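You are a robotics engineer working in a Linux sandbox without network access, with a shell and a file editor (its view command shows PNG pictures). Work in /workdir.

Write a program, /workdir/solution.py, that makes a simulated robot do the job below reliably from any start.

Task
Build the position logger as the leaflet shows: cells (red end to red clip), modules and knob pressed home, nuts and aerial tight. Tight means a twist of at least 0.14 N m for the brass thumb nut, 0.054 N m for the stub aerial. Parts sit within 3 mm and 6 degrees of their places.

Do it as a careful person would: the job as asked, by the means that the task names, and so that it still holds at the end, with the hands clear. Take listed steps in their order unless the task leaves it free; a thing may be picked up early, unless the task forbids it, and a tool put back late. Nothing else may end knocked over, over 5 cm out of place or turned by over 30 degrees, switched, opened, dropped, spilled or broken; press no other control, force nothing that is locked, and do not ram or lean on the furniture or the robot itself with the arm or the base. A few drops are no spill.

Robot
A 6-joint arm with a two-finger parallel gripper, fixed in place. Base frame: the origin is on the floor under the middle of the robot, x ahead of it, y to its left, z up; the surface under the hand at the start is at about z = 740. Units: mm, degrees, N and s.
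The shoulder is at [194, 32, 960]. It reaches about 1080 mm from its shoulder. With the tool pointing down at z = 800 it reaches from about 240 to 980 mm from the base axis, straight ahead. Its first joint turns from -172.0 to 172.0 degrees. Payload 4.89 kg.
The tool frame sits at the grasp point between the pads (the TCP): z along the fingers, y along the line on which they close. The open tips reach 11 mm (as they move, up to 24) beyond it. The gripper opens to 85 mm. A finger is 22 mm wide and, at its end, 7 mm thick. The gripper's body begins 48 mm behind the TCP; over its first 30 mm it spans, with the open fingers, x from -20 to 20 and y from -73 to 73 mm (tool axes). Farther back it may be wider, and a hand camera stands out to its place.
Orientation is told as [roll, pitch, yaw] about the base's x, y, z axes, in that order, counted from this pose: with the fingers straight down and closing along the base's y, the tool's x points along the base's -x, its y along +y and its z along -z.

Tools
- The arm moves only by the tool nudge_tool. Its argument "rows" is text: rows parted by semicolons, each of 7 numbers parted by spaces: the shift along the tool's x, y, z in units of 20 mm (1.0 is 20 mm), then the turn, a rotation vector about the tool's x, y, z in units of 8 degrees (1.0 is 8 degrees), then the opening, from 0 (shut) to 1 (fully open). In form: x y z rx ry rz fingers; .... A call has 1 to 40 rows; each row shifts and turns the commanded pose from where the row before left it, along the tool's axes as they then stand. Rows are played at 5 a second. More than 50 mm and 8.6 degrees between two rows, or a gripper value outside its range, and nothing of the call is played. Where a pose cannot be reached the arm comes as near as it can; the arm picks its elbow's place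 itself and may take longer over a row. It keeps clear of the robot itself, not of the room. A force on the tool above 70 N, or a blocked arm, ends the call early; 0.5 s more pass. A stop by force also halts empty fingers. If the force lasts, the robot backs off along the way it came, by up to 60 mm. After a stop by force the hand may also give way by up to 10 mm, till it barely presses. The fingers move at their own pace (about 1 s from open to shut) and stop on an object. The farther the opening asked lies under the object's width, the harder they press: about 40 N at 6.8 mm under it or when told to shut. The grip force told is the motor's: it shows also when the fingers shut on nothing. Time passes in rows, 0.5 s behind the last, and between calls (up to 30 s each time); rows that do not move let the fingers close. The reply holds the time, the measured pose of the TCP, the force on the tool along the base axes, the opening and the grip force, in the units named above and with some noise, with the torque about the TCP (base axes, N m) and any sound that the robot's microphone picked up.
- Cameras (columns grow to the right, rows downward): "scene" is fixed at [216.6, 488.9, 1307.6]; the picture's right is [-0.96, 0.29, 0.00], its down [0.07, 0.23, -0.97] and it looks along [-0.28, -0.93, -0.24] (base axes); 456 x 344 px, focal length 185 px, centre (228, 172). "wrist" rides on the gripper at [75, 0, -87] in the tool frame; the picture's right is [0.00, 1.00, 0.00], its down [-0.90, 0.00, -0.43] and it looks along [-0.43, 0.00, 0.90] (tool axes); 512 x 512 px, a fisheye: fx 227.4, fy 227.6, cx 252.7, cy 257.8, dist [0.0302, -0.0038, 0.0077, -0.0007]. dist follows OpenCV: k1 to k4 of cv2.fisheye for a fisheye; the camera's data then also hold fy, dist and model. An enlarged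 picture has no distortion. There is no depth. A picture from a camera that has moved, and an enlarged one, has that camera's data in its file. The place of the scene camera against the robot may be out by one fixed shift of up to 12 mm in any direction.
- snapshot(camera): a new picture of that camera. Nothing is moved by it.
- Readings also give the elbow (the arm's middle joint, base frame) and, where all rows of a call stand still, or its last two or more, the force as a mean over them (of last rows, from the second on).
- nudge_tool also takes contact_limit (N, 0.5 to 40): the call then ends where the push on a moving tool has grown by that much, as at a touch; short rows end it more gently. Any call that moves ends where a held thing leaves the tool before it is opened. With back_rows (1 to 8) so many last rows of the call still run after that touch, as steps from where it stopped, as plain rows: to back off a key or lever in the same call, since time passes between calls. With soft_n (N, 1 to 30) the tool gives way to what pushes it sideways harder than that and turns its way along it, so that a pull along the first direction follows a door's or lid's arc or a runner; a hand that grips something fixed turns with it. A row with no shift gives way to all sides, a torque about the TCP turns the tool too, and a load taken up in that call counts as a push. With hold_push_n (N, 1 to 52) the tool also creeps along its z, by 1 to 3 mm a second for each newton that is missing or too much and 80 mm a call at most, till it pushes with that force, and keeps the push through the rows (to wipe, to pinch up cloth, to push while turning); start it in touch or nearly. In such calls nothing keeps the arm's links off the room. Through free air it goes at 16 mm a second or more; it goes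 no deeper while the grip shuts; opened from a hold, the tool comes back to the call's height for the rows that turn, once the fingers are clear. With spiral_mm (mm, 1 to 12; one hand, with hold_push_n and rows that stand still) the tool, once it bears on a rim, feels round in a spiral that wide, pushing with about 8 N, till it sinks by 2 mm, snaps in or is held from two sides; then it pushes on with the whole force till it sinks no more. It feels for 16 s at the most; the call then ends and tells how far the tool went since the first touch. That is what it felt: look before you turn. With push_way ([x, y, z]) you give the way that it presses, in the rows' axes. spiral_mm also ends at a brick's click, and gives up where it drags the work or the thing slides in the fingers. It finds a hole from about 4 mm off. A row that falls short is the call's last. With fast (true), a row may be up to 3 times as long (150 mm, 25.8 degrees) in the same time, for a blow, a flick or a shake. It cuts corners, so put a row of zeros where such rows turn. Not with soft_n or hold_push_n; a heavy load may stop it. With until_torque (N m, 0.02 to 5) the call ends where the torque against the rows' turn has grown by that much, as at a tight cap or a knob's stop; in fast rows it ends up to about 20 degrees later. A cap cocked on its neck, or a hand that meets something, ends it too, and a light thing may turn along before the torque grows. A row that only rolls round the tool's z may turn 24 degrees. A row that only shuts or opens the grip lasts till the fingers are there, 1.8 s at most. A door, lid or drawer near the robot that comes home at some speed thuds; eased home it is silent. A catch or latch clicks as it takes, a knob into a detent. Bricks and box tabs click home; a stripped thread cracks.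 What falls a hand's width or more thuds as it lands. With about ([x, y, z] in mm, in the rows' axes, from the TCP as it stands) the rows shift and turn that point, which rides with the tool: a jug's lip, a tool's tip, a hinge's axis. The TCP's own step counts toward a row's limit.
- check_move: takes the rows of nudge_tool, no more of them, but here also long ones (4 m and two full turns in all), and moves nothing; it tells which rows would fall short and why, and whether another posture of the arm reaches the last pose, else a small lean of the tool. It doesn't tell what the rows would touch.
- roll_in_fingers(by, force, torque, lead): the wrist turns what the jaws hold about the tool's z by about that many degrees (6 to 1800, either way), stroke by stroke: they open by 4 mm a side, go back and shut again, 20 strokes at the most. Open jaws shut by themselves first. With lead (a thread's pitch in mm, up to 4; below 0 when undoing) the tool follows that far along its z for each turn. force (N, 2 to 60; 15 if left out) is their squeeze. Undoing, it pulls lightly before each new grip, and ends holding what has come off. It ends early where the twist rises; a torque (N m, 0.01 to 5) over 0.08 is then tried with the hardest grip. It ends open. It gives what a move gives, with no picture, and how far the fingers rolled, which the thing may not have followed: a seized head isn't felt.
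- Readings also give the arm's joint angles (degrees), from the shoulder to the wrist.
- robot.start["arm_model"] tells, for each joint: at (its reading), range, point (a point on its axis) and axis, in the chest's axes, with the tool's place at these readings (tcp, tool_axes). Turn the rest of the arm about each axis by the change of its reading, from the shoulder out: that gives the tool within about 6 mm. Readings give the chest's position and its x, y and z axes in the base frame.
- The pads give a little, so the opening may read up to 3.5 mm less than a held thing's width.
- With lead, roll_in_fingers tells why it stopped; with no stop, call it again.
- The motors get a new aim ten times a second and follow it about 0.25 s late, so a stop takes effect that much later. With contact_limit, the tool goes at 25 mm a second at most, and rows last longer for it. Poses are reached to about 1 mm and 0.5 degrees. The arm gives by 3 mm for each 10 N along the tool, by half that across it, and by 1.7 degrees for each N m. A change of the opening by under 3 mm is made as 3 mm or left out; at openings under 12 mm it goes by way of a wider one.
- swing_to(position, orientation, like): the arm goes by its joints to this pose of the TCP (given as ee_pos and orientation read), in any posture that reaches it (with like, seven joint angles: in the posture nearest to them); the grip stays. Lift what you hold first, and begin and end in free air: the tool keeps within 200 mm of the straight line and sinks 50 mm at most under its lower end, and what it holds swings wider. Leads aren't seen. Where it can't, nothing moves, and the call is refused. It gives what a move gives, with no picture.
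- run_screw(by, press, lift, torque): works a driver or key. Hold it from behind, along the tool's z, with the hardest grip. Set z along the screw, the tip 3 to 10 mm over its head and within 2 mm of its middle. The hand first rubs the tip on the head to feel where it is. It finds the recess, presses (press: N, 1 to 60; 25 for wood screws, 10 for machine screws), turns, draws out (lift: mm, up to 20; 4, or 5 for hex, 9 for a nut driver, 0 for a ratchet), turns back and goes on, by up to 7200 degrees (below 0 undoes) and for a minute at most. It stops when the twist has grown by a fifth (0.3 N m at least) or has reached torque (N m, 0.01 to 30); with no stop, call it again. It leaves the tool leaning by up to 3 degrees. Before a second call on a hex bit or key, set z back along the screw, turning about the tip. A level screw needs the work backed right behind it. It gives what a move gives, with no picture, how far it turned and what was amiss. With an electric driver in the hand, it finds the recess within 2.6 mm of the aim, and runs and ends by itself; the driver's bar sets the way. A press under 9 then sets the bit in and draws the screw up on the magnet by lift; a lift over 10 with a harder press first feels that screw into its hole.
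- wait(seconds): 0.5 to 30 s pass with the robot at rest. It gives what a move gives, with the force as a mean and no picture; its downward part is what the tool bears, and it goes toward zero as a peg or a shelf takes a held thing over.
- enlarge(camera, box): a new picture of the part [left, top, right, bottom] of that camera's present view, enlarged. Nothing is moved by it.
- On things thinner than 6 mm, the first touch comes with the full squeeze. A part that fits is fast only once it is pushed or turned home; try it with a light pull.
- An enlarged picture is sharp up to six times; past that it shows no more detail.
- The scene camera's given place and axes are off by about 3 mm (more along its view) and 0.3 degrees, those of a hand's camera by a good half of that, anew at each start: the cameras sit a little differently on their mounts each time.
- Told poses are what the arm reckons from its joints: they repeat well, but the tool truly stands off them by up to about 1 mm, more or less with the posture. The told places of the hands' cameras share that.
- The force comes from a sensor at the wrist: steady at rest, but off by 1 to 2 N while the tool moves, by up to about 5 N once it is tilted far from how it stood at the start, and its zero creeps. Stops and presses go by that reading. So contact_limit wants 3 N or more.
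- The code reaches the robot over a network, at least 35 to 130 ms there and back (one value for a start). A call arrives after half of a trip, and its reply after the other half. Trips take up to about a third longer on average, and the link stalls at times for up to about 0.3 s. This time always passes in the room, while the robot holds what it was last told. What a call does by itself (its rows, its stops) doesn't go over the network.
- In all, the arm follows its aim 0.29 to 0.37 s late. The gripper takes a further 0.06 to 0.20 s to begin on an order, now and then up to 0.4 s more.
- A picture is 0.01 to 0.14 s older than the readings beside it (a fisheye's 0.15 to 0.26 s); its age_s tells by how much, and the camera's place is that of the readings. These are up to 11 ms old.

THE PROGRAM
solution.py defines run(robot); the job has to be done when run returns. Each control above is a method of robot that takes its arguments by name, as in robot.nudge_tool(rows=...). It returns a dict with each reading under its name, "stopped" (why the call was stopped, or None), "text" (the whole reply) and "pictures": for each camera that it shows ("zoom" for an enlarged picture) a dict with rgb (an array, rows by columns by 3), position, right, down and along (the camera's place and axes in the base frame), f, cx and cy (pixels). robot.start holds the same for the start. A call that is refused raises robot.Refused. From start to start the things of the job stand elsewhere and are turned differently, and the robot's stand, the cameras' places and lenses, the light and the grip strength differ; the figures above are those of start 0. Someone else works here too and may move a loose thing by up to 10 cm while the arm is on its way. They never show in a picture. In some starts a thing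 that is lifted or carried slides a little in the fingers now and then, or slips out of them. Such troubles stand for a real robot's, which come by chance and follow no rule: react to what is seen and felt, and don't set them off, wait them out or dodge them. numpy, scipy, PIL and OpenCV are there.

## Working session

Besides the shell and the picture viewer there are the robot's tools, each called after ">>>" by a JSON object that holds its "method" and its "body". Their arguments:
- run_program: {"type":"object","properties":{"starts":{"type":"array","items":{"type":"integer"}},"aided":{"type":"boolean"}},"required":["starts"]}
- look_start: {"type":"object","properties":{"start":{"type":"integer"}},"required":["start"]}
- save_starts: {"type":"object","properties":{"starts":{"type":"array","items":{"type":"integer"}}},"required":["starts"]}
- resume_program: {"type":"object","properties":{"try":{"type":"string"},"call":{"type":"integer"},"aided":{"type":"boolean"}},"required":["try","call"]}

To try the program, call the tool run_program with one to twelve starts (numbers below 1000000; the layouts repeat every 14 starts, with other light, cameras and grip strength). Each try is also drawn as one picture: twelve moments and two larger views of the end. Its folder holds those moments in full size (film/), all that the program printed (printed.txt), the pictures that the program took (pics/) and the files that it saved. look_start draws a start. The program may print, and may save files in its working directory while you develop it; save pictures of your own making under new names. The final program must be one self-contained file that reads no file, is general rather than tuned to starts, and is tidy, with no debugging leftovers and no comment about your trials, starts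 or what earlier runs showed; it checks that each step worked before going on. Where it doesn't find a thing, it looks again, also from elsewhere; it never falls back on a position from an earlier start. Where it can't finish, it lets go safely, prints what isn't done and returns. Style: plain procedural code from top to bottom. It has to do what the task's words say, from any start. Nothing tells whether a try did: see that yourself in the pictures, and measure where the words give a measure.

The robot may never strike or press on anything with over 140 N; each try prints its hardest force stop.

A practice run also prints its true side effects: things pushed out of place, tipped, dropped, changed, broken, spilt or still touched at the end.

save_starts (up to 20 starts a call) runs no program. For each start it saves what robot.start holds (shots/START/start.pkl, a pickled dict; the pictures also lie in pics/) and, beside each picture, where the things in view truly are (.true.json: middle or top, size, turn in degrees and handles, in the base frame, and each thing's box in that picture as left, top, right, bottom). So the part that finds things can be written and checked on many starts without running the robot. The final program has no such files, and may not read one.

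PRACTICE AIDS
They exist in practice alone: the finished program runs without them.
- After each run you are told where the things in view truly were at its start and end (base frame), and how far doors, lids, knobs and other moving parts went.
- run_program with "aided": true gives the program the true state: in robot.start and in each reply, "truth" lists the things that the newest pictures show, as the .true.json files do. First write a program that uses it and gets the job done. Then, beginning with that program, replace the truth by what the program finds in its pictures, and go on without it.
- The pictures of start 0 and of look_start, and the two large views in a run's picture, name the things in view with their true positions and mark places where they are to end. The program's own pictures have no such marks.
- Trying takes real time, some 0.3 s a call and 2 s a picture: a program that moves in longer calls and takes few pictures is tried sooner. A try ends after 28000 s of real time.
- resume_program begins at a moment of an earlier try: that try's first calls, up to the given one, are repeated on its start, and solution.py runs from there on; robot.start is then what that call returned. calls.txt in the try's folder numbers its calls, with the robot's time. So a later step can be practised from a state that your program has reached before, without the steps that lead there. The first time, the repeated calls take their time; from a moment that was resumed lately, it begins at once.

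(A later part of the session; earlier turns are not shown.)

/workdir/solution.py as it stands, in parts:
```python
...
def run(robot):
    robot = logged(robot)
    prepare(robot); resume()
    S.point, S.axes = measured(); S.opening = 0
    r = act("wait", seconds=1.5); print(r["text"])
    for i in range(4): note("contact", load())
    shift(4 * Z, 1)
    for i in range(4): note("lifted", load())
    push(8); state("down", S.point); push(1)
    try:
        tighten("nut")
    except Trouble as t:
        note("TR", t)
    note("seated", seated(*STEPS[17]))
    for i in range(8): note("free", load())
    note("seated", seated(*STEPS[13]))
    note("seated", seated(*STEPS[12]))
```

```bash
cd /workdir && wc -l src/* && cat src/h_handling.py src/i_job.py
```

```text
   81 src/a_geometry.py
   47 src/b_world.py
  118 src/c_camera.py
  147 src/d_models.py
  240 src/e_fit.py
  279 src/f_arm.py
  217 src/g_survey.py
  282 src/h_handling.py
  243 src/i_job.py
   82 src/z_dev.py
 1736 total


# ---------------------------------------------------------------- planning a grasp
# Diameter, and the stretch of its axis, by which a round part is held.
ROUND_GRIPS = {"cell": (18.3, 20, 44), "pillar": (10.5, 0, 24), "nut": (19.1, 5, 14), "knob": (17.2, 0, 16), "aerial": (13.3, 0, 24)}
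# How far the tips reach past the middle of that stretch when the part goes to its seat, the first choice first.
SEATING_DEPTHS = {"cell": (6, 4), "pillar": (3, -2), "nut": (5, 3), "knob": (3.5, 0), "aerial": (7.5, 5), "cover": (8, 6)}
SKEWS = [(a, b) for a in (-20, -10, 0, 10, 20) for b in (-20, -10, 0, 10, 20) if np.hypot(a, b) < 23]


def grip_lines(kind, seating):
    """The ways to close on a part: direction, width, middle and half of the line that the pads bear on, cost."""
    if kind == "cover":
        return [(way, 14, np.array([*HANDLE, 19]), 27 * X, 0) for way in (Y, -Y)]
    if kind in PADS:
        _, _, width, depth, _ = PADS[kind]
        return ([(way, depth, 11.15 * Z, width / 2 * X, 0) for way in (Y, -Y)]
                + [(way, width, 11.15 * Z, depth / 2 * Y, 2 if seating else 0.3) for way in (X, -X)])
    diameter, low, high = ROUND_GRIPS[kind]
    lines = [(way, diameter, (low + high) / 2 * Z, (high - low) / 2 * Z, 0) for way in rot(Z, np.arange(0, 360, 15)) @ Y]
    by_the_ends = not seating and kind in ("pillar", "nut", "knob")
    return lines + [(way, high, high / 2 * Z, 4 * X, 3) for way in (Z, -Z)] * by_the_ends


def chosen(grasps, which):
    return types.SimpleNamespace(**{name: values[which] for name, values in vars(grasps).items()})


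def way_out(axes):
    """The most upward direction in the plane of the pads."""
    return unit(Z - axes[..., 1] * axes[..., 2:, 1])


def grasps_along(part, grip_line, skew, pitch, depth, aside):
    """Grasps on one grip line: pitched about the closing direction, reaching past its middle, and set off to the side.

    axes and point are the tool's pose in the part's frame once it is held. With a skew the
    fingers meet the part at that slant, and turn it as they shut."""
    closing, width, middle, half, cost = grip_line
    along = rot(closing, pitch) @ (-Z if abs(closing[2]) < 0.5 else X)
    across = np.cross(closing, along)
    slant = Rotation.from_rotvec(skew[0] * unit(half) + skew[1] * np.cross(closing, unit(half)), degrees=True).as_matrix()
    lean, slope = angle(along @ (part.axes @ slant).T, -Z), abs((part.axes @ slant @ closing)[2])
    lines = (np.linspace(-1, 1, 21)[:, None] * half + np.array([closing, -closing])[:, None] * width / 2) @ slant
    overlap = np.where(abs(lines @ across.T - aside) < 10, depth - lines @ along.T, 0)
    covered = (overlap > 0.8).mean(1).min(0) * 2 * np.linalg.norm(half)
    cost += (lean / 35)**2 + 12 * slope**2 + abs(aside) / 5 + (depth.max() - depth) / 8 + np.hypot(*skew) / 6
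    cost += np.maximum(14 - covered, 0) / 4 + 3 * np.maximum(2.8 - overlap.max(1).min(0), 0)
    keep = (lean < 64) & (slope < 0.62) & (covered > 4)
    axes = np.stack([across, np.broadcast_to(closing, along.shape), along], -1)[keep]
    offset = (along * (depth - fingertip(width))[:, None] + across * aside[:, None])[keep]
    return dict(axes=axes, point=middle + offset, width=np.full(len(axes), float(width)), cost=cost[keep],
                tool_axes=part.axes @ slant @ axes, tool_point=part.origin + (middle + offset @ slant.T) @ part.axes.T,
                span=np.full(len(axes), max(width, 2 * abs(lines @ closing).max())))


def possible_grasps(part, seating, skews=((0, 0),)):
    """The grasps by which a part can be taken where it lies, the best first."""
    if seating:
        pitches = (-90, 90) if part.kind == "cell" else (0,)
        depths, shifts = SEATING_DEPTHS.get(part.kind, (7.2, 5.2, 3.3)), (0, -4, 4) if part.kind in (*PADS, "cell") else (0,)
    else:
        pitches, depths, shifts = np.arange(0, 360, 7.5), (7, 5, 3, 2, 1, 0, -1, -3, -5, -7), np.arange(-12, 13, 3)
    choices = [grid.ravel() for grid in np.meshgrid(pitches, depths, shifts)]
    families = [grasps_along(part, line, skew, *choices) for line in grip_lines(part.kind, seating) for skew in skews]
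    grasps = types.SimpleNamespace(**{name: np.concatenate([family[name] for family in families]) for name in families[0]})
    update_heights(without=part)
    tips = finger_points(grasps.span, TIGHT_PLAY, FINGER[[0, 20]])
    grasps = chosen(grasps, lowest_over(S.heights, tips, grasps.tool_point, grasps.tool_axes) > 0)
    grasps = chosen(grasps, reachable(grasps.tool_point, grasps.tool_axes))
    grasps = chosen(grasps, np.argsort(grasps.cost)[:20000])
    points, axes = grasps.tool_point, grasps.tool_axes
    room, tight = (np.minimum(gauge(points, axes, grasps.span), gauge(points + 10 * way_out(axes), axes, grasps.span))
                   for gauge in (clearance, tight_clearance))
    crowded = lowest_over(S.wide_heights, finger_points(grasps.span), points, axes) < 0
    grasps.opening = grasps.span + np.where(room > 0, PLAY, TIGHT_PLAY)
    grasps.cost += 4 * (room <= 0) + np.maximum(2.5 - np.where(room > 0, room, tight), 0) + 0.6 * crowded + effort(points, axes) / 250
    for point, turned in S.failed_grasps:
        grasps.cost += 8 * np.exp(-np.sum((points - point)**2, 1) / 200 - np.sum((axes - turned)**2, (1, 2)) / 0.3)
    update_heights()
    order = np.argsort(grasps.cost)
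    return chosen(grasps, order[room[order] > 0.8] if seating else order[tight[order] > 0])


def plan_seating(part, seat):
    """A grasp, and the tool's pose at the seat, that put the part in with the tool upright; None if there is none."""
    if part.kind != "cell" and angle(part.axes[:, 2], Z) > 12:
        return None
    turns = rot(Z, np.arange(0, 360, 15) if part.kind in ROUND_GRIPS else [0])
    goals = S.board_axes @ rot(Y, 90 * (part.kind == "cell")) @ turns
    grasps = possible_grasps(part, True)
    which, goal = np.nonzero((goals[None] @ grasps.axes[:, None])[..., 2, 2] < -0.999)
    grasps = chosen(grasps, which)
    points, axes = world(*seat) + np.einsum("nij,nj->ni", goals[goal], grasps.point), goals[goal] @ grasps.axes
    update_heights(without=part)
    good = reachable(points, axes) & (clearance(points, axes, grasps.width) > 1)
    crowded = lowest_over(S.wide_heights, finger_points(grasps.width), points, axes) < 0
    update_heights()
    if not good.any():
        return None
    best = np.where(good, grasps.cost + 0.4 * crowded + abs(posture(points, axes)[0][:, 5]) / 150, np.inf).argmin()
    return chosen(grasps, best), points[best], axes[best]


def free_spots():
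    """A few open places on the tray, well within reach."""
    room = cv2.distanceTransform((S.near_heights == TRAY).astype(np.uint8) & rectangle(0, -55, 590, 270), cv2.DIST_L2, 5)
    reach = np.linalg.norm(world(GRID_U, GRID_V, 0)[..., :2] - SHOULDER[:2], axis=-1)
    merit = np.minimum(room, 36) - abs(reach - 650) / 40 - np.maximum(reach - 800, 0) / 4 - 100 * (room < 14)
    spots = []
    for _ in range(6):
        cell = np.unravel_index(merit.argmax(), merit.shape)
        spots.append(world(GRID_U[cell], GRID_V[cell], TRAY))
        merit[np.hypot(GRID_U - GRID_U[cell], GRID_V - GRID_V[cell]) < 45] = -np.inf
    return np.array(spots)


def plan_setting_down(kind, grasps):
    """The grasp, and the tool's pose at a free spot, that leave the part as nearly upright as can be; and their cost."""
    model, leans = S.models[kind], np.arange(-60, 61, 7.5)
    level = rot(Y, leans) @ DOWN
    ups = np.einsum("gij,lj->gli", grasps.axes, level[:, 2])
    tcp_height = np.einsum("gli,gi->gl", ups, grasps.point) - (ups @ model.corners.T).min(-1)
    room = tcp_height + np.minimum((finger_points(grasps.width) @ level[:, 2].T).min(1), (BODY @ level[:, 2].T).min(0) - 2)
    tilt = abs(angle(ups, Z) - 90 * (kind == "cell"))
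    cost = np.interp(tilt, [0, 7.5, 16, 30, 100, 120, 180], [0, 2.5, 5, 14, 17, 22, 45]) + grasps.cost[:, None]
    cost += (leans / 35)**2 + np.maximum(3 - room, 0) / 2 + 1000 * (room < 1.3)
    spots, yaws = free_spots(), rot(Z, np.arange(0, 360, 15))
    rank, yaw = (grid.ravel() for grid in np.mgrid[:len(spots), :len(yaws)])
    for g, lean in zip(*np.unravel_index(np.argsort(cost, axis=None)[:400], cost.shape)):
        grasp, axes = chosen(grasps, g), yaws[yaw] @ level[lean]
        points = spots[rank] + axes @ ((grasp.point - model.middle) @ grasp.axes)
        points[:, 2] = spots[0, 2] + tcp_height[g, lean]
        good = reachable(points, axes) & (clearance(points, axes, grasp.width) > 1)
        if good.any():
            joints = posture(points, axes)[0]
            outward = (axes @ grasp.axes[2] * unit((points - SHOULDER) * [1, 1, 0])).sum(1)
            awkward = 25 * rank + abs(joints[:, 5]) / 3 + abs(joints[:, 4] - 90) / 3 + 150 * abs(outward + 0.2) * (tilt[g, lean] > 25)
            best = np.where(good, awkward, np.inf).argmin()
            note("set down: tilt", tilt[g, lean], "lean", leans[lean], "room", room[g, lean], "at", on_board(spots[rank[best]]))  #D
            return cost[g, lean], grasp, points[best], axes[best]
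    return None


def tidied(part):
    """The part's pose with a slight tilt taken as none, and a round part's y axis level."""
    axes = part.axes
    if part.kind == "pillar" and axes[2, 2] < 0:
        axes = axes @ rot(X, 180)
    if angle(axes[:, 2], Z) < 4:
        axes = rot(Z, heading(axes[:, 0]))
    if part.kind in ROUND_GRIPS:
        axes = frames(axes[:, 2])
    model = S.models[part.kind]
    sunk = -height_over(S.support[0], (model.corners - model.middle) @ axes.T + part.middle).min()
    part.middle = part.middle + np.clip(sunk, 0, 2) * Z
    part.axes, part.origin = axes, part.middle - axes @ model.middle
    return part


# ---------------------------------------------------------------- taking and leaving parts
def reach_for(grasp):
    """Brings the open fingers round a part."""
    point, axes = grasp.tool_point, grasp.tool_axes
    out = way_out(axes)
    travel(point + 16 * out, axes, grasp.opening)
    if approach(point + 16 * out, axes, 4, 6) > 3 or approach(point + 0.5 * out, axes, 4, 6) > 2.2:
        state("met", point)  #D
        raise Trouble("the fingers met something on their way down")
    trim(point, axes)


def pick(part, grasp):
    point, axes = grasp.tool_point, grasp.tool_axes
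    note("pick lean", angle(axes[:, 2], -Z), "width", grasp.width, "opening", grasp.opening, "cost", grasp.cost, "grasp", grasp.point)  #D
    S.failed_grasps.append((point, axes))
    reach_for(grasp)
    error = (measured()[0] - point) @ axes * [1, 0, 1]
    set_opening(0)
    note("gap", S.reading["finger_gap"], "F", S.reading["ft_force"])  #D
    if not grasp.width - 4 < S.reading["finger_gap"] < grasp.span + 2:
        raise Trouble("the fingers did not close on the part")
    S.failed_grasps.pop()
    S.held = placed(part.kind, grasp.axes.T, -grasp.point @ grasp.axes - error)
    S.held.width, S.held.taken_at = grasp.width, (point, axes)
    S.loose = [other for other in S.loose if other is not part]
    update_heights()
    shift(9 * way_out(axes), 3)


def in_hand():
    point, axes = measured()
    return placed(S.held.kind, axes @ S.held.axes, point + axes @ S.held.origin)


def slide_in_fingers():
    """Looks at the held part and puts its place in the fingers right; returns how far it has slid out and turned.

    A pillar, in the fingers' shade, and the clear cover do not show well enough for this."""
    if S.held.kind in ("pillar", "cover"):
        return 0, 0
    (point, axes), expected = measured(), in_hand()
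    lens = dict(S.lens, eye=point + axes @ CAMERA, axes=S.camera_axes @ axes.T)
    half = min(int((S.models[expected.kind].radius + 14) * 1.75), 150)
    view = calibrated(zoom(project(lens, expected.middle), half))
    across = np.cross(axes[:, 1], unit(expected.middle - view["eye"]))
    freedom = np.array([[*across, 0, 0, 0], [*axes[:, 1] / 4, 0, 0, 0], [0, 0, 0, *axes[:, 1]]])
    seen = refine(expected.kind, [view], expected.axes, expected.middle, freedom, masked=False)
    aside = (seen.middle - expected.middle) @ across
    turn = Rotation.from_matrix(seen.axes @ expected.axes.T).as_rotvec(degrees=True) @ axes[:, 1]
    note("in hand", expected.kind, "slide", aside, "y", (seen.middle - expected.middle) @ axes[:, 1], "turn", turn, "edge", seen.edge, "gap", S.reading["finger_gap"], keep=([view], seen))  #D
    slide = aside / (across @ axes[:, 2]) * (abs(aside) > 1.8 and seen.edge > 0.25)
    turn *= abs(turn) > 8 and seen.edge > 0.4
    S.held.axes = rot(Y, turn) @ S.held.axes
    S.held.origin = (expected.middle - point) @ axes + slide * Z - S.held.axes @ S.models[expected.kind].middle
    return slide, turn


def let_go():
    """Opens the fingers just enough and rises; the part is loose again where it was left."""
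    part, width = in_hand(), S.held.width
    S.held, S.last_moved = None, part
    S.loose.append(part)
    update_heights()
    set_opening(width + PLAY)
    shift(8 * Z, 4)
    return part


def set_down():
    """Leaves the held part at a free spot, as nearly upright as can be, or the cover where it came from."""
    for tries_left in (4, 3, 2, 1, 0):
        grasp = types.SimpleNamespace(axes=S.held.axes.T[None], point=-(S.held.origin @ S.held.axes)[None],
                                      width=np.array([S.held.width]), cost=np.zeros(1))
        plan = S.held.kind != "cover" and plan_setting_down(S.held.kind, grasp)
        point, axes = plan[2:] if plan else S.held.taken_at
        try:
            travel(point + 8 * Z, axes)
        except OutOfReach:
            if tries_left:
                continue
            point, axes = np.r_[S.point[:2], TABLE], S.axes
        if any(slide_in_fingers()) and tries_left:
            continue
        height = touch_down(point, axes)
        note("down", height, S.reading["stopped"] and "touch", S.reading["ft_force"])  #D
        if height < 8 or not tries_left:
            break
        u, v, _ = on_board(in_hand().middle)
        S.clutter[rectangle(u, v, 40, 40)] = TRAY + height
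        update_heights()
    let_go()


def stand_up(part):
    """Moves a part that cannot go straight to its seat to a free spot, turning it upright as far as the hand can."""
    twins = [part]
    if part.kind == "pillar" and part.axes[2, 2] < 0.5:
        twins.append(placed("pillar", part.axes @ rot(X, 180), 2 * part.middle - part.origin))
    plans = []
    for twin in twins:
        part.axes, part.origin = twin.axes, twin.origin
        grasps = possible_grasps(part, False)
        if grasps.cost.min(initial=99) > 4:
            grasps = possible_grasps(part, False, SKEWS)
        plan = len(grasps.cost) and plan_setting_down(part.kind, chosen(grasps, slice(3000)))
        plans += [plan] if plan else []
    if not plans:
        raise Trouble(f"the {part.kind} cannot be taken where it lies")
    pick(part, min(plans, key=lambda plan: plan[0])[1])
    set_down()


def free_the_hand():
    """After trouble: backs off upward, and sets down what is still held."""
    S.point, S.axes = measured()
    if S.held:
        shift(6 * Z, 2)
        set_down()
    else:
        set_opening(max(S.opening, S.reading["finger_gap"] + PLAY * (S.opening == 0)))
        shift(12 * Z, 4)


# ---------------------------------------------------------------- fitting the parts
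COVER_LEVEL = BOARD + 24
SEATS = ([("cell", (u - 33, v, 770.5)) for u, v in CELL_SEATS]
         + [(name, (u, v, BOARD)) for name, (u, v, *_) in PADS.items()]
         + [("pillar", (u, v, BOARD)) for u, v in STUDS]
         + [("cover", (0, 0, COVER_LEVEL))]
         + [("nut", (u, v, COVER_LEVEL + 3)) for u, v in STUDS]
         + [("aerial", (*AERIAL_POST, 787)), ("knob", (*PADS["encoder"][:2], 788.3))])
# The seats lie a little off the printed frames, by which the board is measured.
STEPS = [(kind, np.add(seat, (-0.3, -0.7, 0))) for kind, seat in SEATS]
# How far above its seat a part first meets what takes it, how far at most once it has entered, and the push to enter with.
ENTRIES = {"cell": (17, 14, 12), "pillar": (35, 12, 6), "cover": (15, 7.5, 6), "nut": (8, 6.7, 8), "aerial": (7.5, 6.2, 8),
           "knob": (10.5, 7, 12), **{name: (10, 7, 12) for name in PADS}}
# Lead of the thread in mm, and the twist to tighten it to in N m.
THREADS = {"nut": (0.8, 0.22), "aerial": (0.7, 0.08)}
# Seconds after which a step is not tried again.
PATIENCE = 1800


def hover(point, axes):
    """Brings the held part just over its seat; returns the tool's place for the seated part."""
    rise = (ENTRIES[S.held.kind][0] + 3) * Z
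    travel(point + rise, axes)
    slide, turn = slide_in_fingers()
    if turn:
        raise Trouble("the part has turned in the fingers")
    point = point + slide * Z
    if approach(point + rise, axes, 4, 5) > 6:
        raise Trouble("the part met something above its seat")
    trim(np.r_[point[:2], max(S.point[2], (point + rise)[2])], axes)
    return point


def load():
    """The weight that hangs on the tool at rest."""
    return -act("wait", seconds=1.5)["ft_force"][2]


def enter(point, axes):
    """Sets the held part on its seat under a light push, feeling round for the opening unless it has clearly gone in.

    A part that seems too high gets a light pull: if the board comes along, it is in, and has only slid in the fingers."""
    kind = S.held.kind
    _, entered, force = ENTRIES[kind]
    for _ in range(2):
        point = hover(point, axes)
        own_weight, S.snapped = load(), False
        on_the_rim = touch_down(point, axes) > entered - 1 and not S.snapped
        state(f"touch w{own_weight:.2f}", point)  #D
        push(force, 4, **dict(spiral_mm=4 if kind in ("pillar", "cover") else 3) if on_the_rim else {})
        state("spiral" if on_the_rim else "light", point)  #D
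        S.dev_point = point  #D
        if S.snapped or measured()[0][2] - point[2] < entered:
            return
        push(1)
        shift(4 * Z, 1)
        if load() > own_weight + 0.9:
            state("HOLDS", point)  #D
            push(force)
            return
        state("free", point)  #D
    raise Trouble(f"the {kind} did not enter its seat")


def press_with_fingertips(kind, seat, axes):
    """Presses on the top of a part with the shut fingers."""
    top = 9.1 * Z + 33 * S.board_axes[:, 0] if kind == "cell" else S.models[kind].corners[:, 2].max() * Z
    point = world(*seat) + top - fingertip(0) * Z
    travel(point + (ENTRIES[kind][0] + 6) * Z, axes)
    set_opening(0)
    touch_down(point, axes)
    state("tips touch", point)  #D
    push(50, 12)
    state("tips push", point)  #D
    push(1)
    shift(10 * Z, 5)


def press_home(kind, seat, axes):
    """Presses a cell, a module or the knob that has entered its seat until it snaps."""
    for force in (20, 32):
        if not S.snapped:
            push(force)
            state(f"push {force}", S.dev_point)  #D
    push(1)
    state("unload", S.dev_point)  #D
    let_go()
    if not S.snapped:
        press_with_fingertips(kind, seat, axes)


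def tighten(kind):
    """Turns the nut or the aerial that is between the fingers until it is tight."""
    lead, torque = THREADS[kind]
    for _ in range(5):
        text = act("roll_in_fingers", by=1800, lead=lead, torque=torque)["text"]
        S.point, S.axes = measured()
        S.opening = S.reading["finger_gap"]
        note("roll", on_board(S.point), S.opening, [l for l in text.split("\n") if "roll" in l or "twist" in l or "heard" in l or "stopped" in l])  #D
        if "torque asked" in text:
            shift(8 * Z, 4)
            return
        if "nothing" in text:
            break
    raise Trouble(f"the {kind} did not come tight")


def screw_on(kind):
    """Tightens a nut or the aerial that has been set on its thread."""
    push(1)
    state("unload", S.dev_point)  #D
    S.loose.append(in_hand())
    S.held, S.last_moved = None, S.loose[-1]
    update_heights()
    tighten(kind)


def in_seat(kind, seat):
    return placed(kind, S.board_axes @ rot(Y, 90 * (kind == "cell")), world(*seat))


def misplacement(part, goal):
    """How far a part stands from the goal sideways and upward, and how far it is turned."""
    turned = angle(part.axes.T, goal.axes.T)[2 if part.kind in ROUND_GRIPS else 0:].max()
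    return np.linalg.norm((part.middle - goal.middle)[:2]), (part.middle - goal.middle)[2], turned


def seated(kind, seat):
    """Looks whether a part of this kind is in its seat; the clear cover is told by its handle."""
    goal = handle_of(in_seat(kind, seat)) if kind == "cover" else in_seat(kind, seat)
    views = close_views(goal.middle + 6 * Z * (kind == "cover"), 44)
    seen = refine(goal.kind, views, goal.axes, goal.middle)
    aside, above, turned = misplacement(seen, goal)
    note("seated", kind, (seen.middle - goal.middle) @ S.board_axes, "turned", turned, "edge", seen.edge, "col", seen.colour, "snap", S.snapped, keep=(views, seen))  #D
    return seen.edge > 0.3 and aside < 4.5 and abs(above) < 3 and turned < 6


def put_in(part, seat):
    """Brings a part one step nearer to its seat; returns whether it should be in by now."""
    kind, plan = part.kind, plan_seating(part, seat)
    if not plan:
        stand_up(part)
        return False
    grasp, point, axes = plan
    aside, above, turned = misplacement(part, in_seat(kind, seat))
    slips_on = kind in ("pillar", "cover")
    if aside < 4.5 and above < (3 if slips_on else ENTRIES[kind][1]) and turned < 10:
        if kind in THREADS:
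            reach_for(grasp)
            tighten(kind)
        elif not slips_on:
            press_with_fingertips(kind, seat, axes)
        return True
    pick(part, grasp)
    enter(point, axes)
    if kind in THREADS:
        screw_on(kind)
    elif slips_on:
        push(1)
        let_go()
    else:
        press_home(kind, seat, axes)
    return True


def fit(kind, seat):
    """Works on one step of the leaflet; returns whether it is done."""
    if S.board_looks is None:
        S.board_looks = board_tile().looks
    S.last_moved = tidied(find(kind, seat))
    if not put_in(S.last_moved, seat):
        return False
    if not seated(kind, seat):
        raise Trouble(f"the {kind} is not in its seat")
    S.loose = [part for part in S.loose if part is not S.last_moved]
    S.fitted.append(in_seat(kind, seat))
    S.board_looks, S.failed_grasps = None, []
    update_heights()
    return True


def persist(work, *arguments):
    """Repeats a piece of work until it is done, freeing the hand after each trouble; returns whether it got done."""
    troubles, hand_free, deadline = 0, True, S.reading["time"] + PATIENCE
    while troubles < 12 and S.reading["time"] < deadline:
        try:
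            if not hand_free:
                free_the_hand()
            hand_free = True
            if work(*arguments):
                return True
        except Trouble as trouble:
            print(f"Trying again: {trouble}")
            note("TROUBLE", trouble)  #D
            troubles, hand_free = troubles + 1, False
    return False


def withdraw():
    """Leaves the hand empty and well above the work."""
    with suppress(Trouble):
        free_the_hand()
    with suppress(Trouble):
        shift(max(920 - S.point[2], 0) * Z, 20)
    with suppress(Trouble):  #D
        look(world(0, 0, BOARD), 300, S.board[3] + 90, 15, 150)  #D


def prepare(robot):
    S.robot, S.reading, S.lens = robot, robot.start, robot.start["pictures"]["wrist"]
    S.point, S.axes = measured()
    S.opening, S.held, S.snapped = FULL_OPENING, None, False
    S.last_moved, S.board_looks, S.survey_due = None, None, True
    S.failed_grasps, S.out_of_reach = [], []
    S.mount, S.camera_shift = np.zeros(6), S.lens["position"] - S.point - S.axes @ CAMERA
    S.camera_axes = np.array([S.lens["right"], S.lens["down"], S.lens["along"]]) @ S.axes
    S.paints = {name: paint_table(palette) for name, palette in PAINTS.items()}
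    S.models = {kind: build_model(solids) for kind, solids in SOLIDS.items()}
    S.kinds, S.loose, S.fitted = [kind for kind, _ in STEPS], [], []
    S.kit = kit_heights()
    S.board_area = grown((S.kit >= BOARD) & rectangle(0, 0, 240, 170), 5)
    S.clutter = np.clip(TABLE + 1.1 * (GRID_V - LEAFLET_FOOT), 812, 1020).astype(np.float32)
    update_heights()


def run(robot):
    robot = logged(robot)  #D
    prepare(robot)
    done = 0
    done = resume()  #D
    if done or persist(locate_board):  #D
    #F if persist(locate_board):
        while done < len(STEPS) and checkpoint(done) and persist(fit, *STEPS[done]):  #D
        #F while done < len(STEPS) and persist(fit, *STEPS[done]):
            done += 1
    withdraw()
    note("END", done)  #D
    if done < len(STEPS):
        print("Not done:", ", ".join(kind for kind, _ in STEPS[done:]))
    else:
        print("The position logger is built.")
```

```bash
cd /workdir && cat src/a_geometry.py src/b_world.py src/c_camera.py src/f_arm.py
```

```text
import re
import types
from contextlib import suppress

import cv2
import numpy as np
from scipy import ndimage
from scipy.optimize import least_squares
from scipy.spatial.transform import Rotation

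S = types.SimpleNamespace()
X, Y, Z = np.eye(3)

# ---------------------------------------------------------------- the kit
# Board frame: u along the labels, v towards the cell holders, z as in the base frame.
TABLE, TRAY, BOARD = 740.0, 750.0, 759.5
TABLE_FRONT, LEAFLET_FOOT = -255, 115
TRAY_OUTLINE = (0, -55, 620, 300)
PADS = {  # middle u, v, module width, depth, colour
    "radio": (61.0, 2.0, 26, 22, "yellow"),
    "receiver": (23.8, 2.0, 26, 26, "white"),
    "compass": (-10.3, 2.0, 20, 22, "purple"),
    "controller": (-58.5, 2.0, 46, 22, "teal"),
    "encoder": (45.0, -46.2, 24, 26, "black"),
    "screen": (-8.3, -46.2, 35, 33, "blue"),
    "charger": (-58.5, -46.2, 22, 24, "red"),
}
CELL_SEATS = [(-42, 47), (42, 47)]
STUDS = [(-95, 60), (95, 60), (95, -60), (-95, -60)]
AERIAL_POST, HANDLE = (92.5, 3.4), (-8, 22)
# Middle u, v, width, depth and top of what is fixed to the tray, then of the board and what it bears.
HOLDERS = ([(170, v, width, 13, 756) for v, width in ((45, 19), (-15, 24), (-75, 21))]
           + [(245, v, width, 13, 756) for v, width in ((45, 32), (-15, 29), (-75, 21), (-140, 27))]
           + [(u, v, 4, 4, 758.5) for u in (5, 47, 89, 131) for v in (-117, -167)]
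           + [(180, v, 4, 4, 758.5) for v in (-127, -173)]
           + [(u, v, 6, 4, 757) for u in (-94, -46) for v in (-104.5, -127.5, -150.5, -173.5)]
           + [(-215, v, 100, 10, 762) for v in (10, -120)])
FITTINGS = ([(0, 0, 210, 140, BOARD), (0, 0, 124, 158, BOARD), (0, 0, 228, 84, BOARD)]
            + [(u, v, 0.65 * width + 2, 9, 767.5) for u, v, width, _, _ in PADS.values()]
            + [(u, v, 68, 12, 762) for u, v in CELL_SEATS]
            + [(u + side, v, 8, 24, 770.5) for u, v in CELL_SEATS for side in (-24, 24)]
            + [(u + side, v, 3, 16, 776.5) for u, v in CELL_SEATS for side in (-34, 34)]
            + [(u, v, 5, 5, 794.5) for u, v in STUDS + [AERIAL_POST]])


# ---------------------------------------------------------------- geometry
def rot(axis, degrees):
    return Rotation.from_rotvec(np.multiply.outer(np.radians(degrees), axis)).as_matrix()


def unit(v):
    return v / (np.linalg.norm(v, axis=-1, keepdims=True) + 1e-12)


def angle(a, b):
    return np.degrees(np.arccos(np.clip(np.sum(a * b, -1), -1, 1)))


def heading(v):
    return np.degrees(np.arctan2(v[..., 1], v[..., 0]))


def tool_axes(rpy):
    return Rotation.from_euler("xyz", rpy, degrees=True).as_matrix() @ np.diag([-1.0, 1, -1])


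def world(u, v, z):
    """Board frame to base frame."""
    return np.stack(np.broadcast_arrays(u, v, z), -1) @ S.board_axes.T + S.board_origin


def on_board(points):
    """Base frame to board frame."""
    return (points - S.board_origin) @ S.board_axes


def set_board(x, y, lift, yaw):
    S.board = np.array([x, y, lift, yaw])
    S.board_origin, S.board_axes = S.board[:3], rot(Z, yaw)




# ---------------------------------------------------------------- the heights of things on the table
GRID_U, GRID_V = np.meshgrid(np.arange(-460, 521), np.arange(-400, 401))


def rectangle(u, v, width, depth):
    return (abs(GRID_U - u) <= width / 2) & (abs(GRID_V - v) <= depth / 2)


def cells_of(points):
    """Row and column in the height maps of points given in the board frame."""
    return np.clip(points[..., 1] + 400.5, 0, 800).astype(int), np.clip(points[..., 0] + 460.5, 0, 980).astype(int)


def kit_heights():
    heights = np.full(GRID_U.shape, TABLE, np.float32)
    for *outline, top in [(*TRAY_OUTLINE, TRAY)] + HOLDERS + FITTINGS:
        heights[rectangle(*outline)] = top
    return heights


def grown(image, radius):
    disc = cv2.getStructuringElement(cv2.MORPH_ELLIPSE, (2 * radius + 1,) * 2)
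    return cv2.dilate(image.astype(np.float32), disc).astype(image.dtype)


def with_parts(heights, parts):
    heights = heights.copy()
    for part in parts:
        model = S.models[part.kind]
        points = on_board(np.r_[model.points, model.edges] @ part.axes.T + part.origin)
        np.maximum.at(heights, cells_of(points), points[:, 2])
    return heights


def update_heights(without=None):
    """Sets the maps: what parts may rest on, and what the fingers and the rest of the hand must clear."""
    ground = with_parts(S.kit, S.fitted)
    S.support = -grown(-ground, 5), grown(ground, 8)
    S.heights = np.maximum(with_parts(ground, [part for part in S.loose if part is not without]), S.clutter)
    S.near_heights, S.wide_heights = grown(S.heights, 2), grown(S.heights, 10)


def height_over(heights, points):
    local = on_board(points)
    return local[..., 2] - heights[cells_of(local)]
# ---------------------------------------------------------------- pictures
def calibrated(picture, mount=None):
    """The picture with its camera's place and axes put right by the mount error."""
    mount = S.mount if mount is None else mount
    told = np.array([picture["right"], picture["down"], picture["along"]])
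    axes = Rotation.from_rotvec(mount[3:], degrees=True).as_matrix() @ told
    return dict(picture, axes=axes, eye=picture["position"] - S.camera_shift + mount[:3] @ told)


def project(view, points):
    local = (points - view["eye"]) @ view["axes"].T
    flat, depth = local[..., :2], local[..., 2:]
    if "dist" in view:
        radius = np.linalg.norm(flat, axis=-1, keepdims=True) + 1e-9
        theta = np.arctan2(radius, depth)
        flat = flat / radius * theta * np.polyval([*view["dist"][::-1], 1], theta**2)
    else:
        flat = flat / np.maximum(depth, 1)
    return flat * view["f"] + [view["cx"], view["cy"]]


def sample(image, pixels):
    flat = np.ascontiguousarray(pixels, np.float32).reshape(-1, pixels.shape[-2], 2)
    values = cv2.remap(image, flat, None, cv2.INTER_LINEAR)
    return values.reshape(pixels.shape[:-1] + image.shape[2:])


def inside(pixels, margin=2):
    return ((pixels > margin) & (pixels < 511 - margin)).all(-1)


def chroma(rgb):
    logs = np.log(rgb.astype(np.float32) + 20)
    return np.stack([logs[..., 0] - logs[..., 1], logs[..., 2] - logs[..., 1]], -1)


# ---------------------------------------------------------------- finding the board
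def board_template(step, yaw):
    """Chroma of the board from above, with a mask, on a grid along the base's axes."""
    paint = dict(green=(5, 105, 55), yellow=(200, 155, 15), white=(200, 200, 195), purple=(105, 30, 140),
                 teal=(5, 130, 120), black=(20, 20, 20), blue=(10, 70, 165), red=(185, 30, 20))
    x = np.arange(-135, 135.1, step)
    u, v, _ = np.moveaxis(np.stack(np.broadcast_arrays(x, x[:, None], 0), -1) @ rot(Z, yaw), -1, 0)
    image = np.full(u.shape + (3,), 150, np.float32)
    image[(abs(u) < 105) & (abs(v) < 70)] = paint["green"]
    image[(abs(abs(u) - 42) < 34) & (abs(v - 47) < 7)] = paint["black"]
    for pu, pv, width, depth, colour in PADS.values():
        image[(abs(u - pu) < width / 2 + 1.5) & (abs(v - pv) < depth / 2 + 1.5)] = paint[colour]
        image[(abs(u - pu) < width / 3) & (abs(v - pv) < 5)] = paint["black"]
    return chroma(image)


def match_board(view, middle, span, step, yaws):
    """Best match of the board within span of middle: score, x, y, yaw."""
    offsets = np.arange(-span - 135, span + 135.1, step)
    grid = np.stack(np.broadcast_arrays(middle[0] + offsets, middle[1] + offsets[:, None], BOARD), -1)
    image = chroma(sample(view["rgb"], project(view, grid)))
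    image[..., 0] = np.where(image[..., 1] - image[..., 0] < 1.1, image[..., 0], image[..., 0] / 2)
    found = []
    for yaw in yaws:
        scores = cv2.matchTemplate(image, board_template(step, yaw), cv2.TM_CCOEFF_NORMED)
        _, score, _, (column, row) = cv2.minMaxLoc(np.nan_to_num(scores, posinf=0))
        found.append((score, middle[0] - span + column * step, middle[1] - span + row * step, yaw))
    return max(found)


def pad_outlines():
    """Points on the white frames round the sockets and the directions across the frames."""
    points, across = [], []
    for name, (u, v, width, depth, _) in PADS.items():
        half = np.array([width + 2.8, depth + 2.8, 0]) / 2
        for normal in (X, Y, -X, -Y) if name != "receiver" else ():
            for s in np.linspace(-0.8, 0.8, 7):
                points.append([u, v, BOARD] + (normal + s * np.cross(Z, normal)) * half)
                across.append(normal)
    return np.array(points), np.array(across)


def fit_board(pictures, with_mount):
    """Fits the board's place, and the camera's mount with it, to the white frames.

    Returns the share of the frames' points that agree with the fit."""
    points, across = pad_outlines()
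    guess = np.r_[S.board, S.mount]
    free = np.arange(10) if with_mount else np.array([0, 1, 3])
    spread = np.array([1e3, 1e3, 5, 1e3, 3, 3, 3, 0.5, 0.5, 0.5])

    def pixels(values, picture, local):
        return project(calibrated(picture, values[4:]), local @ rot(Z, values[3]).T + values[:3])

    for span in (4.0, 2.0, 1.0):
        steps = np.linspace(-span, span, 41)
        seen = []
        for picture in pictures:
            white = cv2.GaussianBlur(picture["rgb"].min(-1).astype(np.float32), (0, 0), 0.7)
            lines = pixels(guess, picture, points[:, None] + steps[:, None] * across[:, None])
            profile = sample(white, lines)
            peak = np.clip(profile.argmax(1), 1, 39)
            rows = np.arange(len(points))
            good = inside(lines).all(1) & (profile[rows, peak] > profile.min(1) + 12) & (abs(peak - 20) < 19)
            along = pixels(guess, picture, points + np.cross(Z, across)) - lines[:, 20]
            seen.append((picture, good, lines[rows, peak][good], unit(along[good, ::-1] * [1, -1])))

        def misfit(x):
            values = guess.copy()
            values[free] = x
            errors = [((pixels(values, p, points[good]) - at) * normal).sum(1) for p, good, at, normal in seen]
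            return np.concatenate(errors + [((values - np.r_[guess[:2], 0, guess[3], np.zeros(6)]) / spread)[free]])

        result = least_squares(misfit, guess[free], loss="cauchy", f_scale=span / 2)
        guess[free] = result.x
    share = (abs(result.fun) < 0.8).sum() / len(points) / len(pictures)
    if share > 0.3:
        set_board(*guess[:4])
        S.mount = guess[4:]
    return share




# ---------------------------------------------------------------- the arm
class Trouble(Exception):
    """A step did not go as meant."""


class OutOfReach(Trouble):
    """The arm cannot get to a pose."""


SHOULDER = np.array([60.0, 0, 960])
UPPER_ARM, FOREARM, SIDE_STEP, WRIST, TOOL = 425, 392, 134, 100, 242
JOINT_RANGES = np.array([[-165, -90, 10, -60, 20, -168], [165, 108, 156, 268, 160, 168]])
DOWN = np.diag([-1.0, 1, -1])
CAMERA, CAMERA_LEAN = np.array([75.1, 0, -87.33]), 25.5
FULL_OPENING, PLAY, TIGHT_PLAY = 85, 8, 4.5
# Points on a finger: along the tool's x, back from the tip, its thickness there, and how far through that.
FINGER = np.array([(x, 0, 7, through) for x in np.linspace(-11, 11, 7) for through in (0.1, 0.55, 1)]
                  + [(x, back, thick, through) for back, thick in ((4, 7), (9, 7), (15, 10), (22, 13), (30, 15), (39, 23), (48, 31))
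                     for x in (-11, 0, 11) for through in (0.1, 0.55, 1)])
BODY = np.array([(x, y, -48) for x in (-20, 0, 20) for y in np.linspace(-73, 73, 9)]
                + [(x, y, z) for x in (-38, 38) for y in (-42, -20, 0, 20, 42) for z in (-70, -100, -140)]
                + [CAMERA + back + 35 * d for back in (0, np.array([15, 0, -32])) for d in directions(24)])


def posture(points, axes):
    """Joint angles for poses of the tool (NaN out of reach), and the middles of the wrist's joints."""
    along = axes[..., 2]
    outer = points - TOOL * along - SHOULDER
    with np.errstate(invalid="ignore"):
        swing = np.arctan2(outer[..., 1], outer[..., 0]) - np.arcsin(SIDE_STEP / np.hypot(outer[..., 0], outer[..., 1]))
        ahead = np.stack([np.cos(swing), np.sin(swing), 0 * swing], -1)
        side = np.cross(Z, ahead)
        link = unit(np.cross(side, along))
        inner = outer + WRIST * link
        far, high = (inner * ahead).sum(-1), inner[..., 2]
        elbow = np.arccos((far**2 + high**2 - UPPER_ARM**2 - FOREARM**2) / (2 * UPPER_ARM * FOREARM))
        lift = np.arctan2(far, high) - np.arctan2(FOREARM * np.sin(elbow), UPPER_ARM + FOREARM * np.cos(elbow))
        bend = lift + elbow - np.arctan2(link[..., 2], -(link * ahead).sum(-1))
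        roll = np.arctan2((np.cross(link, axes[..., 0]) * along).sum(-1), (link * axes[..., 0]).sum(-1))
        joints = np.stack([swing, lift, elbow, bend, np.arccos((along * side).sum(-1)), roll], -1)
    return np.degrees(joints), np.nan_to_num(np.stack([outer, inner, inner - SIDE_STEP * side], -2)) + SHOULDER


def axes_at(joints):
    swing, lift, elbow, bend, tilt, roll = np.moveaxis(joints, -1, 0)
    return rot(Z, swing) @ rot(Y, lift + elbow - bend) @ rot(-X, tilt) @ rot(Y, roll) @ np.array([-X, Z, Y])


def reachable(points, axes):
    """Whether the arm gets there, and a little higher, with its wrist clear of the room and of itself."""
    joints, wrist = posture(points, axes)
    good = ((joints > JOINT_RANGES[0]) & (joints < JOINT_RANGES[1])).all(-1) & (posture(points + 60 * Z, axes)[0][..., 2] > 5)
    good &= np.hypot(*np.moveaxis(wrist[..., 0, :2] - SHOULDER[:2], -1, 0)) > 270
    for refused in S.out_of_reach:
        good &= (abs(joints - refused) > [7, 10, 10, 15, 12, 50]).any(-1)
    return good & ((wrist[..., 2] > 860) & (height_over(S.wide_heights, wrist) > 70) & (on_board(wrist)[..., 1] < 210)).all(-1)


def effort(points, axes):
    """How far the joints have to turn to get there."""
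    return np.nan_to_num(abs(posture(points, axes)[0] - posture(S.point, S.axes)[0]).max(-1), nan=360)


def fingertip(gap):
    """How far the tips stand beyond the TCP."""
    return np.sqrt(57.15**2 - (gap / 2 - 4.9)**2) - 32.85


def finger_points(width, play=PLAY, samples=FINGER):
    """Points on both fingers in the tool's frame, as they open and shut round a thing that wide."""
    width = np.asarray(width, float)[..., None]
    x, back, thick, through = samples.T
    x, y, z = np.broadcast_arrays(x, width / 2 + through * (thick + play / 2), fingertip(width) - back)
    return np.concatenate([np.stack([x, y, z], -1), np.stack([x, -y, z], -1)], -2)


def lowest_over(heights, shape, points, axes):
    return height_over(heights, shape @ np.swapaxes(axes, -1, -2) + points[..., None, :]).min(-1)


def clearance(points, axes, width):
    return np.minimum(lowest_over(S.near_heights, finger_points(width), points, axes),
                      lowest_over(S.wide_heights, BODY, points, axes) - 2)


def tight_clearance(points, axes, width):
    return np.minimum(lowest_over(S.heights, finger_points(width, TIGHT_PLAY), points, axes),
                      lowest_over(S.wide_heights, BODY, points, axes))


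def act(control, **arguments):
    """Calls a control of the robot, keeps its readings and notices a part that is lost."""
    try:
        reply = getattr(S.robot, control)(**arguments)
    except S.robot.Refused as refusal:
        S.point, S.axes = measured()
        raise Trouble(f"the robot refused: {refusal}")
    if "ee_pos" in reply:
        S.reading = reply
        S.snapped |= "snap" in reply["text"]
        if reply["stopped"]:
            S.point, S.axes = measured()
        if S.held and reply["finger_gap"] < S.held.width - 6:
            S.held, S.survey_due = None, True
            raise Trouble("the part left the fingers")
    return reply


def measured():
    return np.array(S.reading["ee_pos"]), tool_axes(S.reading["orientation"])


def rows_through(poses):
    """The rows that lead from the commanded pose through these, at the present opening."""
    rows = []
    for (start, before), (end, after) in zip([(S.point, S.axes)] + poses, poses):
        turn = Rotation.from_matrix(before.T @ after).as_rotvec(degrees=True)
        rows.append(" ".join(f"{value:.5f}" for value in (*(end - start) @ before / 20, *turn / 8, S.opening / FULL_OPENING)))
    return "; ".join(rows)


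def play(poses, **options):
    """Plays one row for each pose; returns why they were stopped, if they were."""
    rows = rows_through(poses)
    S.point, S.axes = poses[-1]
    reply = act("nudge_tool", rows=rows, **options)
    short = re.search(r"out of reach.*?row (\d+)", reply["text"])
    if short and not reply["stopped"]:
        note("!! short", short.string[short.start():].split("\n")[0], reply["joint angles"])  #D
        S.point, S.axes = poses[int(short[1]) - 1]
        S.out_of_reach.append(posture(S.point, S.axes)[0])
        act("nudge_tool", rows=rows_through(in_steps([measured()], 45) + [measured()]))
        S.point, S.axes = measured()
        raise OutOfReach("the arm fell short")
    if reply["stopped"] and not options:
        raise Trouble(reply["stopped"])
    return reply["stopped"]


def in_steps(poses, step):
    """Poses at most step mm and one row's turn apart that lead through these."""
    steps = []
    for (start, before), (end, after) in zip([(S.point, S.axes)] + poses, poses):
        turn = Rotation.from_matrix(before.T @ after).as_rotvec()
        count = int(np.ceil(max(np.linalg.norm(end - start) / step, np.degrees(np.linalg.norm(turn)) / 8.3) - 0.001))
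        steps += [(start + (end - start) * share, before @ Rotation.from_rotvec(turn * share).as_matrix())
                  for share in np.arange(1, count + 1) / count]
    return steps


def follow(poses, step, still=0, **options):
    """Moves the tool through the poses; returns why it was stopped, if it was."""
    steps = in_steps(poses, step) + poses[-1:] * still
    for first in range(0, len(steps), 40):
        stopped = play(steps[first:first + 40], **options)
        if stopped:
            return stopped


def shift(by, step):
    follow([(S.point + by, S.axes)], step)


def set_opening(opening):
    S.opening = min(opening, FULL_OPENING)
    play([(S.point, S.axes)] * 2)


def route(point, axes, opening, bulge):
    """A way to the pose over everything between, bulging outward; it ends as much above the pose as is needed to be clear."""
    start, end = posture(S.point, S.axes)[0], posture(point, axes)[0]
    count = int(max((np.linalg.norm(point - S.point) + 2 * bulge) / travel_step(), np.nan_to_num(abs(end - start)).max() / 8)) + 2
    share = np.linspace(0, 1, count)[:, None]
    points = S.point + (point - S.point) * share
    points += bulge * np.sin(np.pi * share) * unit((points - SHOULDER) * [1, 1, 0])
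    if np.isnan(start).any():
        turns = S.axes @ Rotation.from_rotvec(Rotation.from_matrix(S.axes.T @ axes).as_rotvec() * share).as_matrix()
    else:
        turns = axes_at(start + (end - start) * share)
    gap = S.reading["finger_gap"]
    shape = np.r_[finger_points(np.linspace(gap, gap if S.held else opening, 3)).reshape(-1, 3), BODY]
    if S.held:
        shape = np.r_[shape, S.models[S.held.kind].edges[::5] @ S.held.axes.T + S.held.origin]
    floor = TRAY + 20 if np.linalg.norm((point - S.point)[:2]) + bulge > 50 else TABLE
    lift = np.maximum(10 - lowest_over(np.maximum(S.wide_heights, floor), shape, points, turns), 0)
    lift[1:-1] = ndimage.maximum_filter1d(lift, 5)[1:-1]
    lift[[0, -1]] = np.maximum(lift[[0, -1]], np.minimum(lift[[1, -2]], 60)) if count > 2 else lift.max()
    return list(zip(points + lift[:, None] * Z, turns))


def travel_step():
    return 30 if S.held else 44


def travel(point, axes, opening=None):
    """Goes to the pose, or above it, by the first route that the robot finds within its reach."""
    opening = S.opening if opening is None else opening
    for bulge in (0, 90, 180):
        poses = route(point, axes, opening, bulge)
        verdict = act("check_move", rows=rows_through(poses[::-(len(poses) // 40 + 1)][::-1]))["text"]
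        if "fall short" not in verdict:
            break
        note("!! check", bulge, len(poses), verdict[:150], posture(point, axes)[0].round())  #D
    else:
        S.out_of_reach.append(posture(point, axes)[0])
        raise OutOfReach("the arm finds no way there")
    if opening != S.opening:
        follow(poses[:1], 20)
    S.opening = opening
    follow(poses, travel_step() + 1, still=3)
    S.point, S.axes = measured()


def approach(point, axes, step, limit):
    """Goes slowly to a pose close by, on through stops that do not recur; returns how far it stays from the pose."""
    for again in (False, True, True, True):
        before = measured()[0]
        if not follow([(point, axes)], step, contact_limit=limit) or np.linalg.norm(S.point - point) < 2.2:
            break
        if again and np.linalg.norm(S.point - before) < 1:
            break
    return np.linalg.norm(S.point - point)


def trim(point, axes, step=8):
    """Goes to a pose close by, and makes up for what the arm falls short of it."""
    follow([(point, axes)], step, still=2)
    for _ in range(3):
        at, turned = measured()
        if np.linalg.norm(at - point) < 0.4 and abs(turned - axes).max() < 0.006:
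            break
        S.point, S.axes = point + 0.85 * (at - point), turned
        follow([(point, axes)], step, still=2)


def touch_down(point, axes):
    """Sinks to just under the pose, or till it bears; returns how far above the pose that is."""
    approach(point - 1.5 * Z, axes, 1.5, 4)
    return measured()[0][2] - point[2]


def push(force, rows=8, **options):
    """Presses along the tool with that force."""
    play([(S.point, S.axes)] * rows, hold_push_n=force, **options)
    S.point, S.axes = measured()


def zoom(pixel, half):
    left, top = np.round(np.clip(pixel - half, 0, 511 - 2 * half)).astype(int).tolist()
    return act("enlarge", camera="wrist", box=[left, top, left + 2 * half, top + 2 * half])["pictures"]["zoom"]


def look(target, distance, side, lean, field, raised=0):
    """An enlarged picture of target, field mm to each side, from as near the asked side and lean as the arm gets."""
    more_lean, swing, back = np.mgrid[0:50:5, 0:91:15, 0:180:12].reshape(3, -1)
    inward = (heading(target - SHOULDER) - side + 180) % 360 - 180
    axes = rot(Z, side + np.clip(inward, -swing, swing)) @ rot(Y, CAMERA_LEAN - lean - more_lean) @ DOWN
    points = target - axes @ CAMERA - axes @ rot(Y, -CAMERA_LEAN) @ Z * (distance + back)[:, None]
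    clear = (points[:, 2] > 842) & (clearance(points, axes, FULL_OPENING) > 16)
    for _ in range(8):
        good = clear & reachable(points, axes)
        if not good.any():
            break
        best = np.where(good, more_lean + 0.4 * swing + 0.12 * back, np.inf).argmin()
        with suppress(OutOfReach):
            travel(points[best], axes[best], FULL_OPENING)
            half = int(S.lens["f"] * np.arctan(field / (distance + back[best]))) + 1
            return zoom(np.array([S.lens["cx"], S.lens["cy"] - raised]), half)
    raise OutOfReach("the arm finds no view of the place")


def close_views(middle, field=40, distance=210):
    outward = heading(middle - SHOULDER)
    sides = [(outward - 45, 35), (outward, 5), (outward + 45, 35)]
    if np.sin(np.radians(heading(-S.axes[:, 0]) - outward)) > 0:
        sides.reverse()
    return [calibrated(look(middle, distance, side, lean, field)) for side, lean in sides]
```

```bash
cd /workdir && sed -i 's|^    prepare(robot); resume()$|    robot.start["pictures"]["wrist"] = robot.snapshot(camera="wrist")["pictures"]["wrist"]\n    prepare(robot); resume()|' solution.py && tail -22 solution.py && cat src/z_dev.py | head -45
```

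```text
    update_heights()
    return RESUME[1]
RESUME=("018_start12",17)

def run(robot):
    robot = logged(robot)
    robot.start["pictures"]["wrist"] = robot.snapshot(camera="wrist")["pictures"]["wrist"]
    prepare(robot); resume()
    S.point, S.axes = measured(); S.opening = 0
    r = act("wait", seconds=1.5); print(r["text"])
    for i in range(4): note("contact", load())
    shift(4 * Z, 1)
    for i in range(4): note("lifted", load())
    push(8); state("down", S.point); push(1)
    try:
        tighten("nut")
    except Trouble as t:
        note("TR", t)
    note("seated", seated(*STEPS[17]))
    for i in range(8): note("free", load())
    note("seated", seated(*STEPS[13]))
    note("seated", seated(*STEPS[12]))


# ---------------------------------------------------------------- DEV ONLY
import pickle, time, os
np.set_printoptions(precision=2, suppress=True, linewidth=200)
DEV = types.SimpleNamespace(out=None, calls=0, pics=0, t0=time.time(), log=[])
RESUME, LAST_STEP = None, 99


def note(*args, keep=None):
    if DEV.out is None:
        DEV.out = open("out.txt", "w")
    tag = ""
    if keep and len(keep) == 2:
        views, pose = keep
        m, ims = S.models[pose.kind], []
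        for view in views:
            c = project(view, pose.middle); half = min((m.radius + 10) * view["f"] / np.linalg.norm(pose.middle - view["eye"]), 256); k = 150 / half
            im = cv2.warpAffine(view["rgb"][:, :, ::-1].copy(), np.array([[k, 0, 150 - k * c[0]], [0, k, 150 - k * c[1]]]), (300, 300), flags=cv2.INTER_CUBIC)
            e = visible(m, unit(view["eye"] - pose.middle) @ pose.axes)[1] > 0
            for p in ((project(view, m.edges[e] @ pose.axes.T + pose.origin) - c) * k + 150)[::2]:
                cv2.circle(im, (int(p[0] * 4), int(p[1] * 4)), 3, (255, 0, 255), -1, cv2.LINE_AA, 2)
            ims.append(im)
        DEV.pics += 1; tag = f"[o{DEV.pics:03d}]"
        cv2.imwrite(f"o{DEV.pics:03d}.jpg", np.hstack(ims))
        DEV.log.append((DEV.calls, args[0], [{k: v for k, v in view.items() if k not in ("rgb", "colours")} for view in views], vars(pose).copy(), S.held and vars(S.held).copy(), measured()))
    elif keep:
        cv2.imwrite(f"map{DEV.calls}.png", np.clip((S.heights[::-1] - 735) * 3, 0, 255).astype(np.uint8))
    if args[0] in ("END", "TROUBLE"):
        pickle.dump(DEV.log, open("fits.pkl", "wb"))
    print(f"{DEV.calls} {S.reading['time']:.0f}s", *[f"{a:.2f}" if isinstance(a, (float, np.floating)) else a for a in args], tag, file=DEV.out, flush=True)


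def describe(p):
    return f"{p.kind} {on_board(p.middle).round(1)} tilt {angle(p.axes[:, 2], Z):.0f} s{p.score:.0f} e{p.edge:.2f} c{p.colour:.2f} lead {p.lead:.0f}"


def state(tag, point):
    r = S.reading
    extra = [l[:110] for l in r["text"].split("\n") if l.startswith(("heard", "stopped", "the tool went", "fingers rolled"))]
    note("  ", tag, (measured()[0] - point) @ S.board_axes, "F", r["ft_force"], "gap", r["finger_gap"], *[l for l in extra if "changed by as much" not in l])


def logged(robot):
    class Proxy:
```

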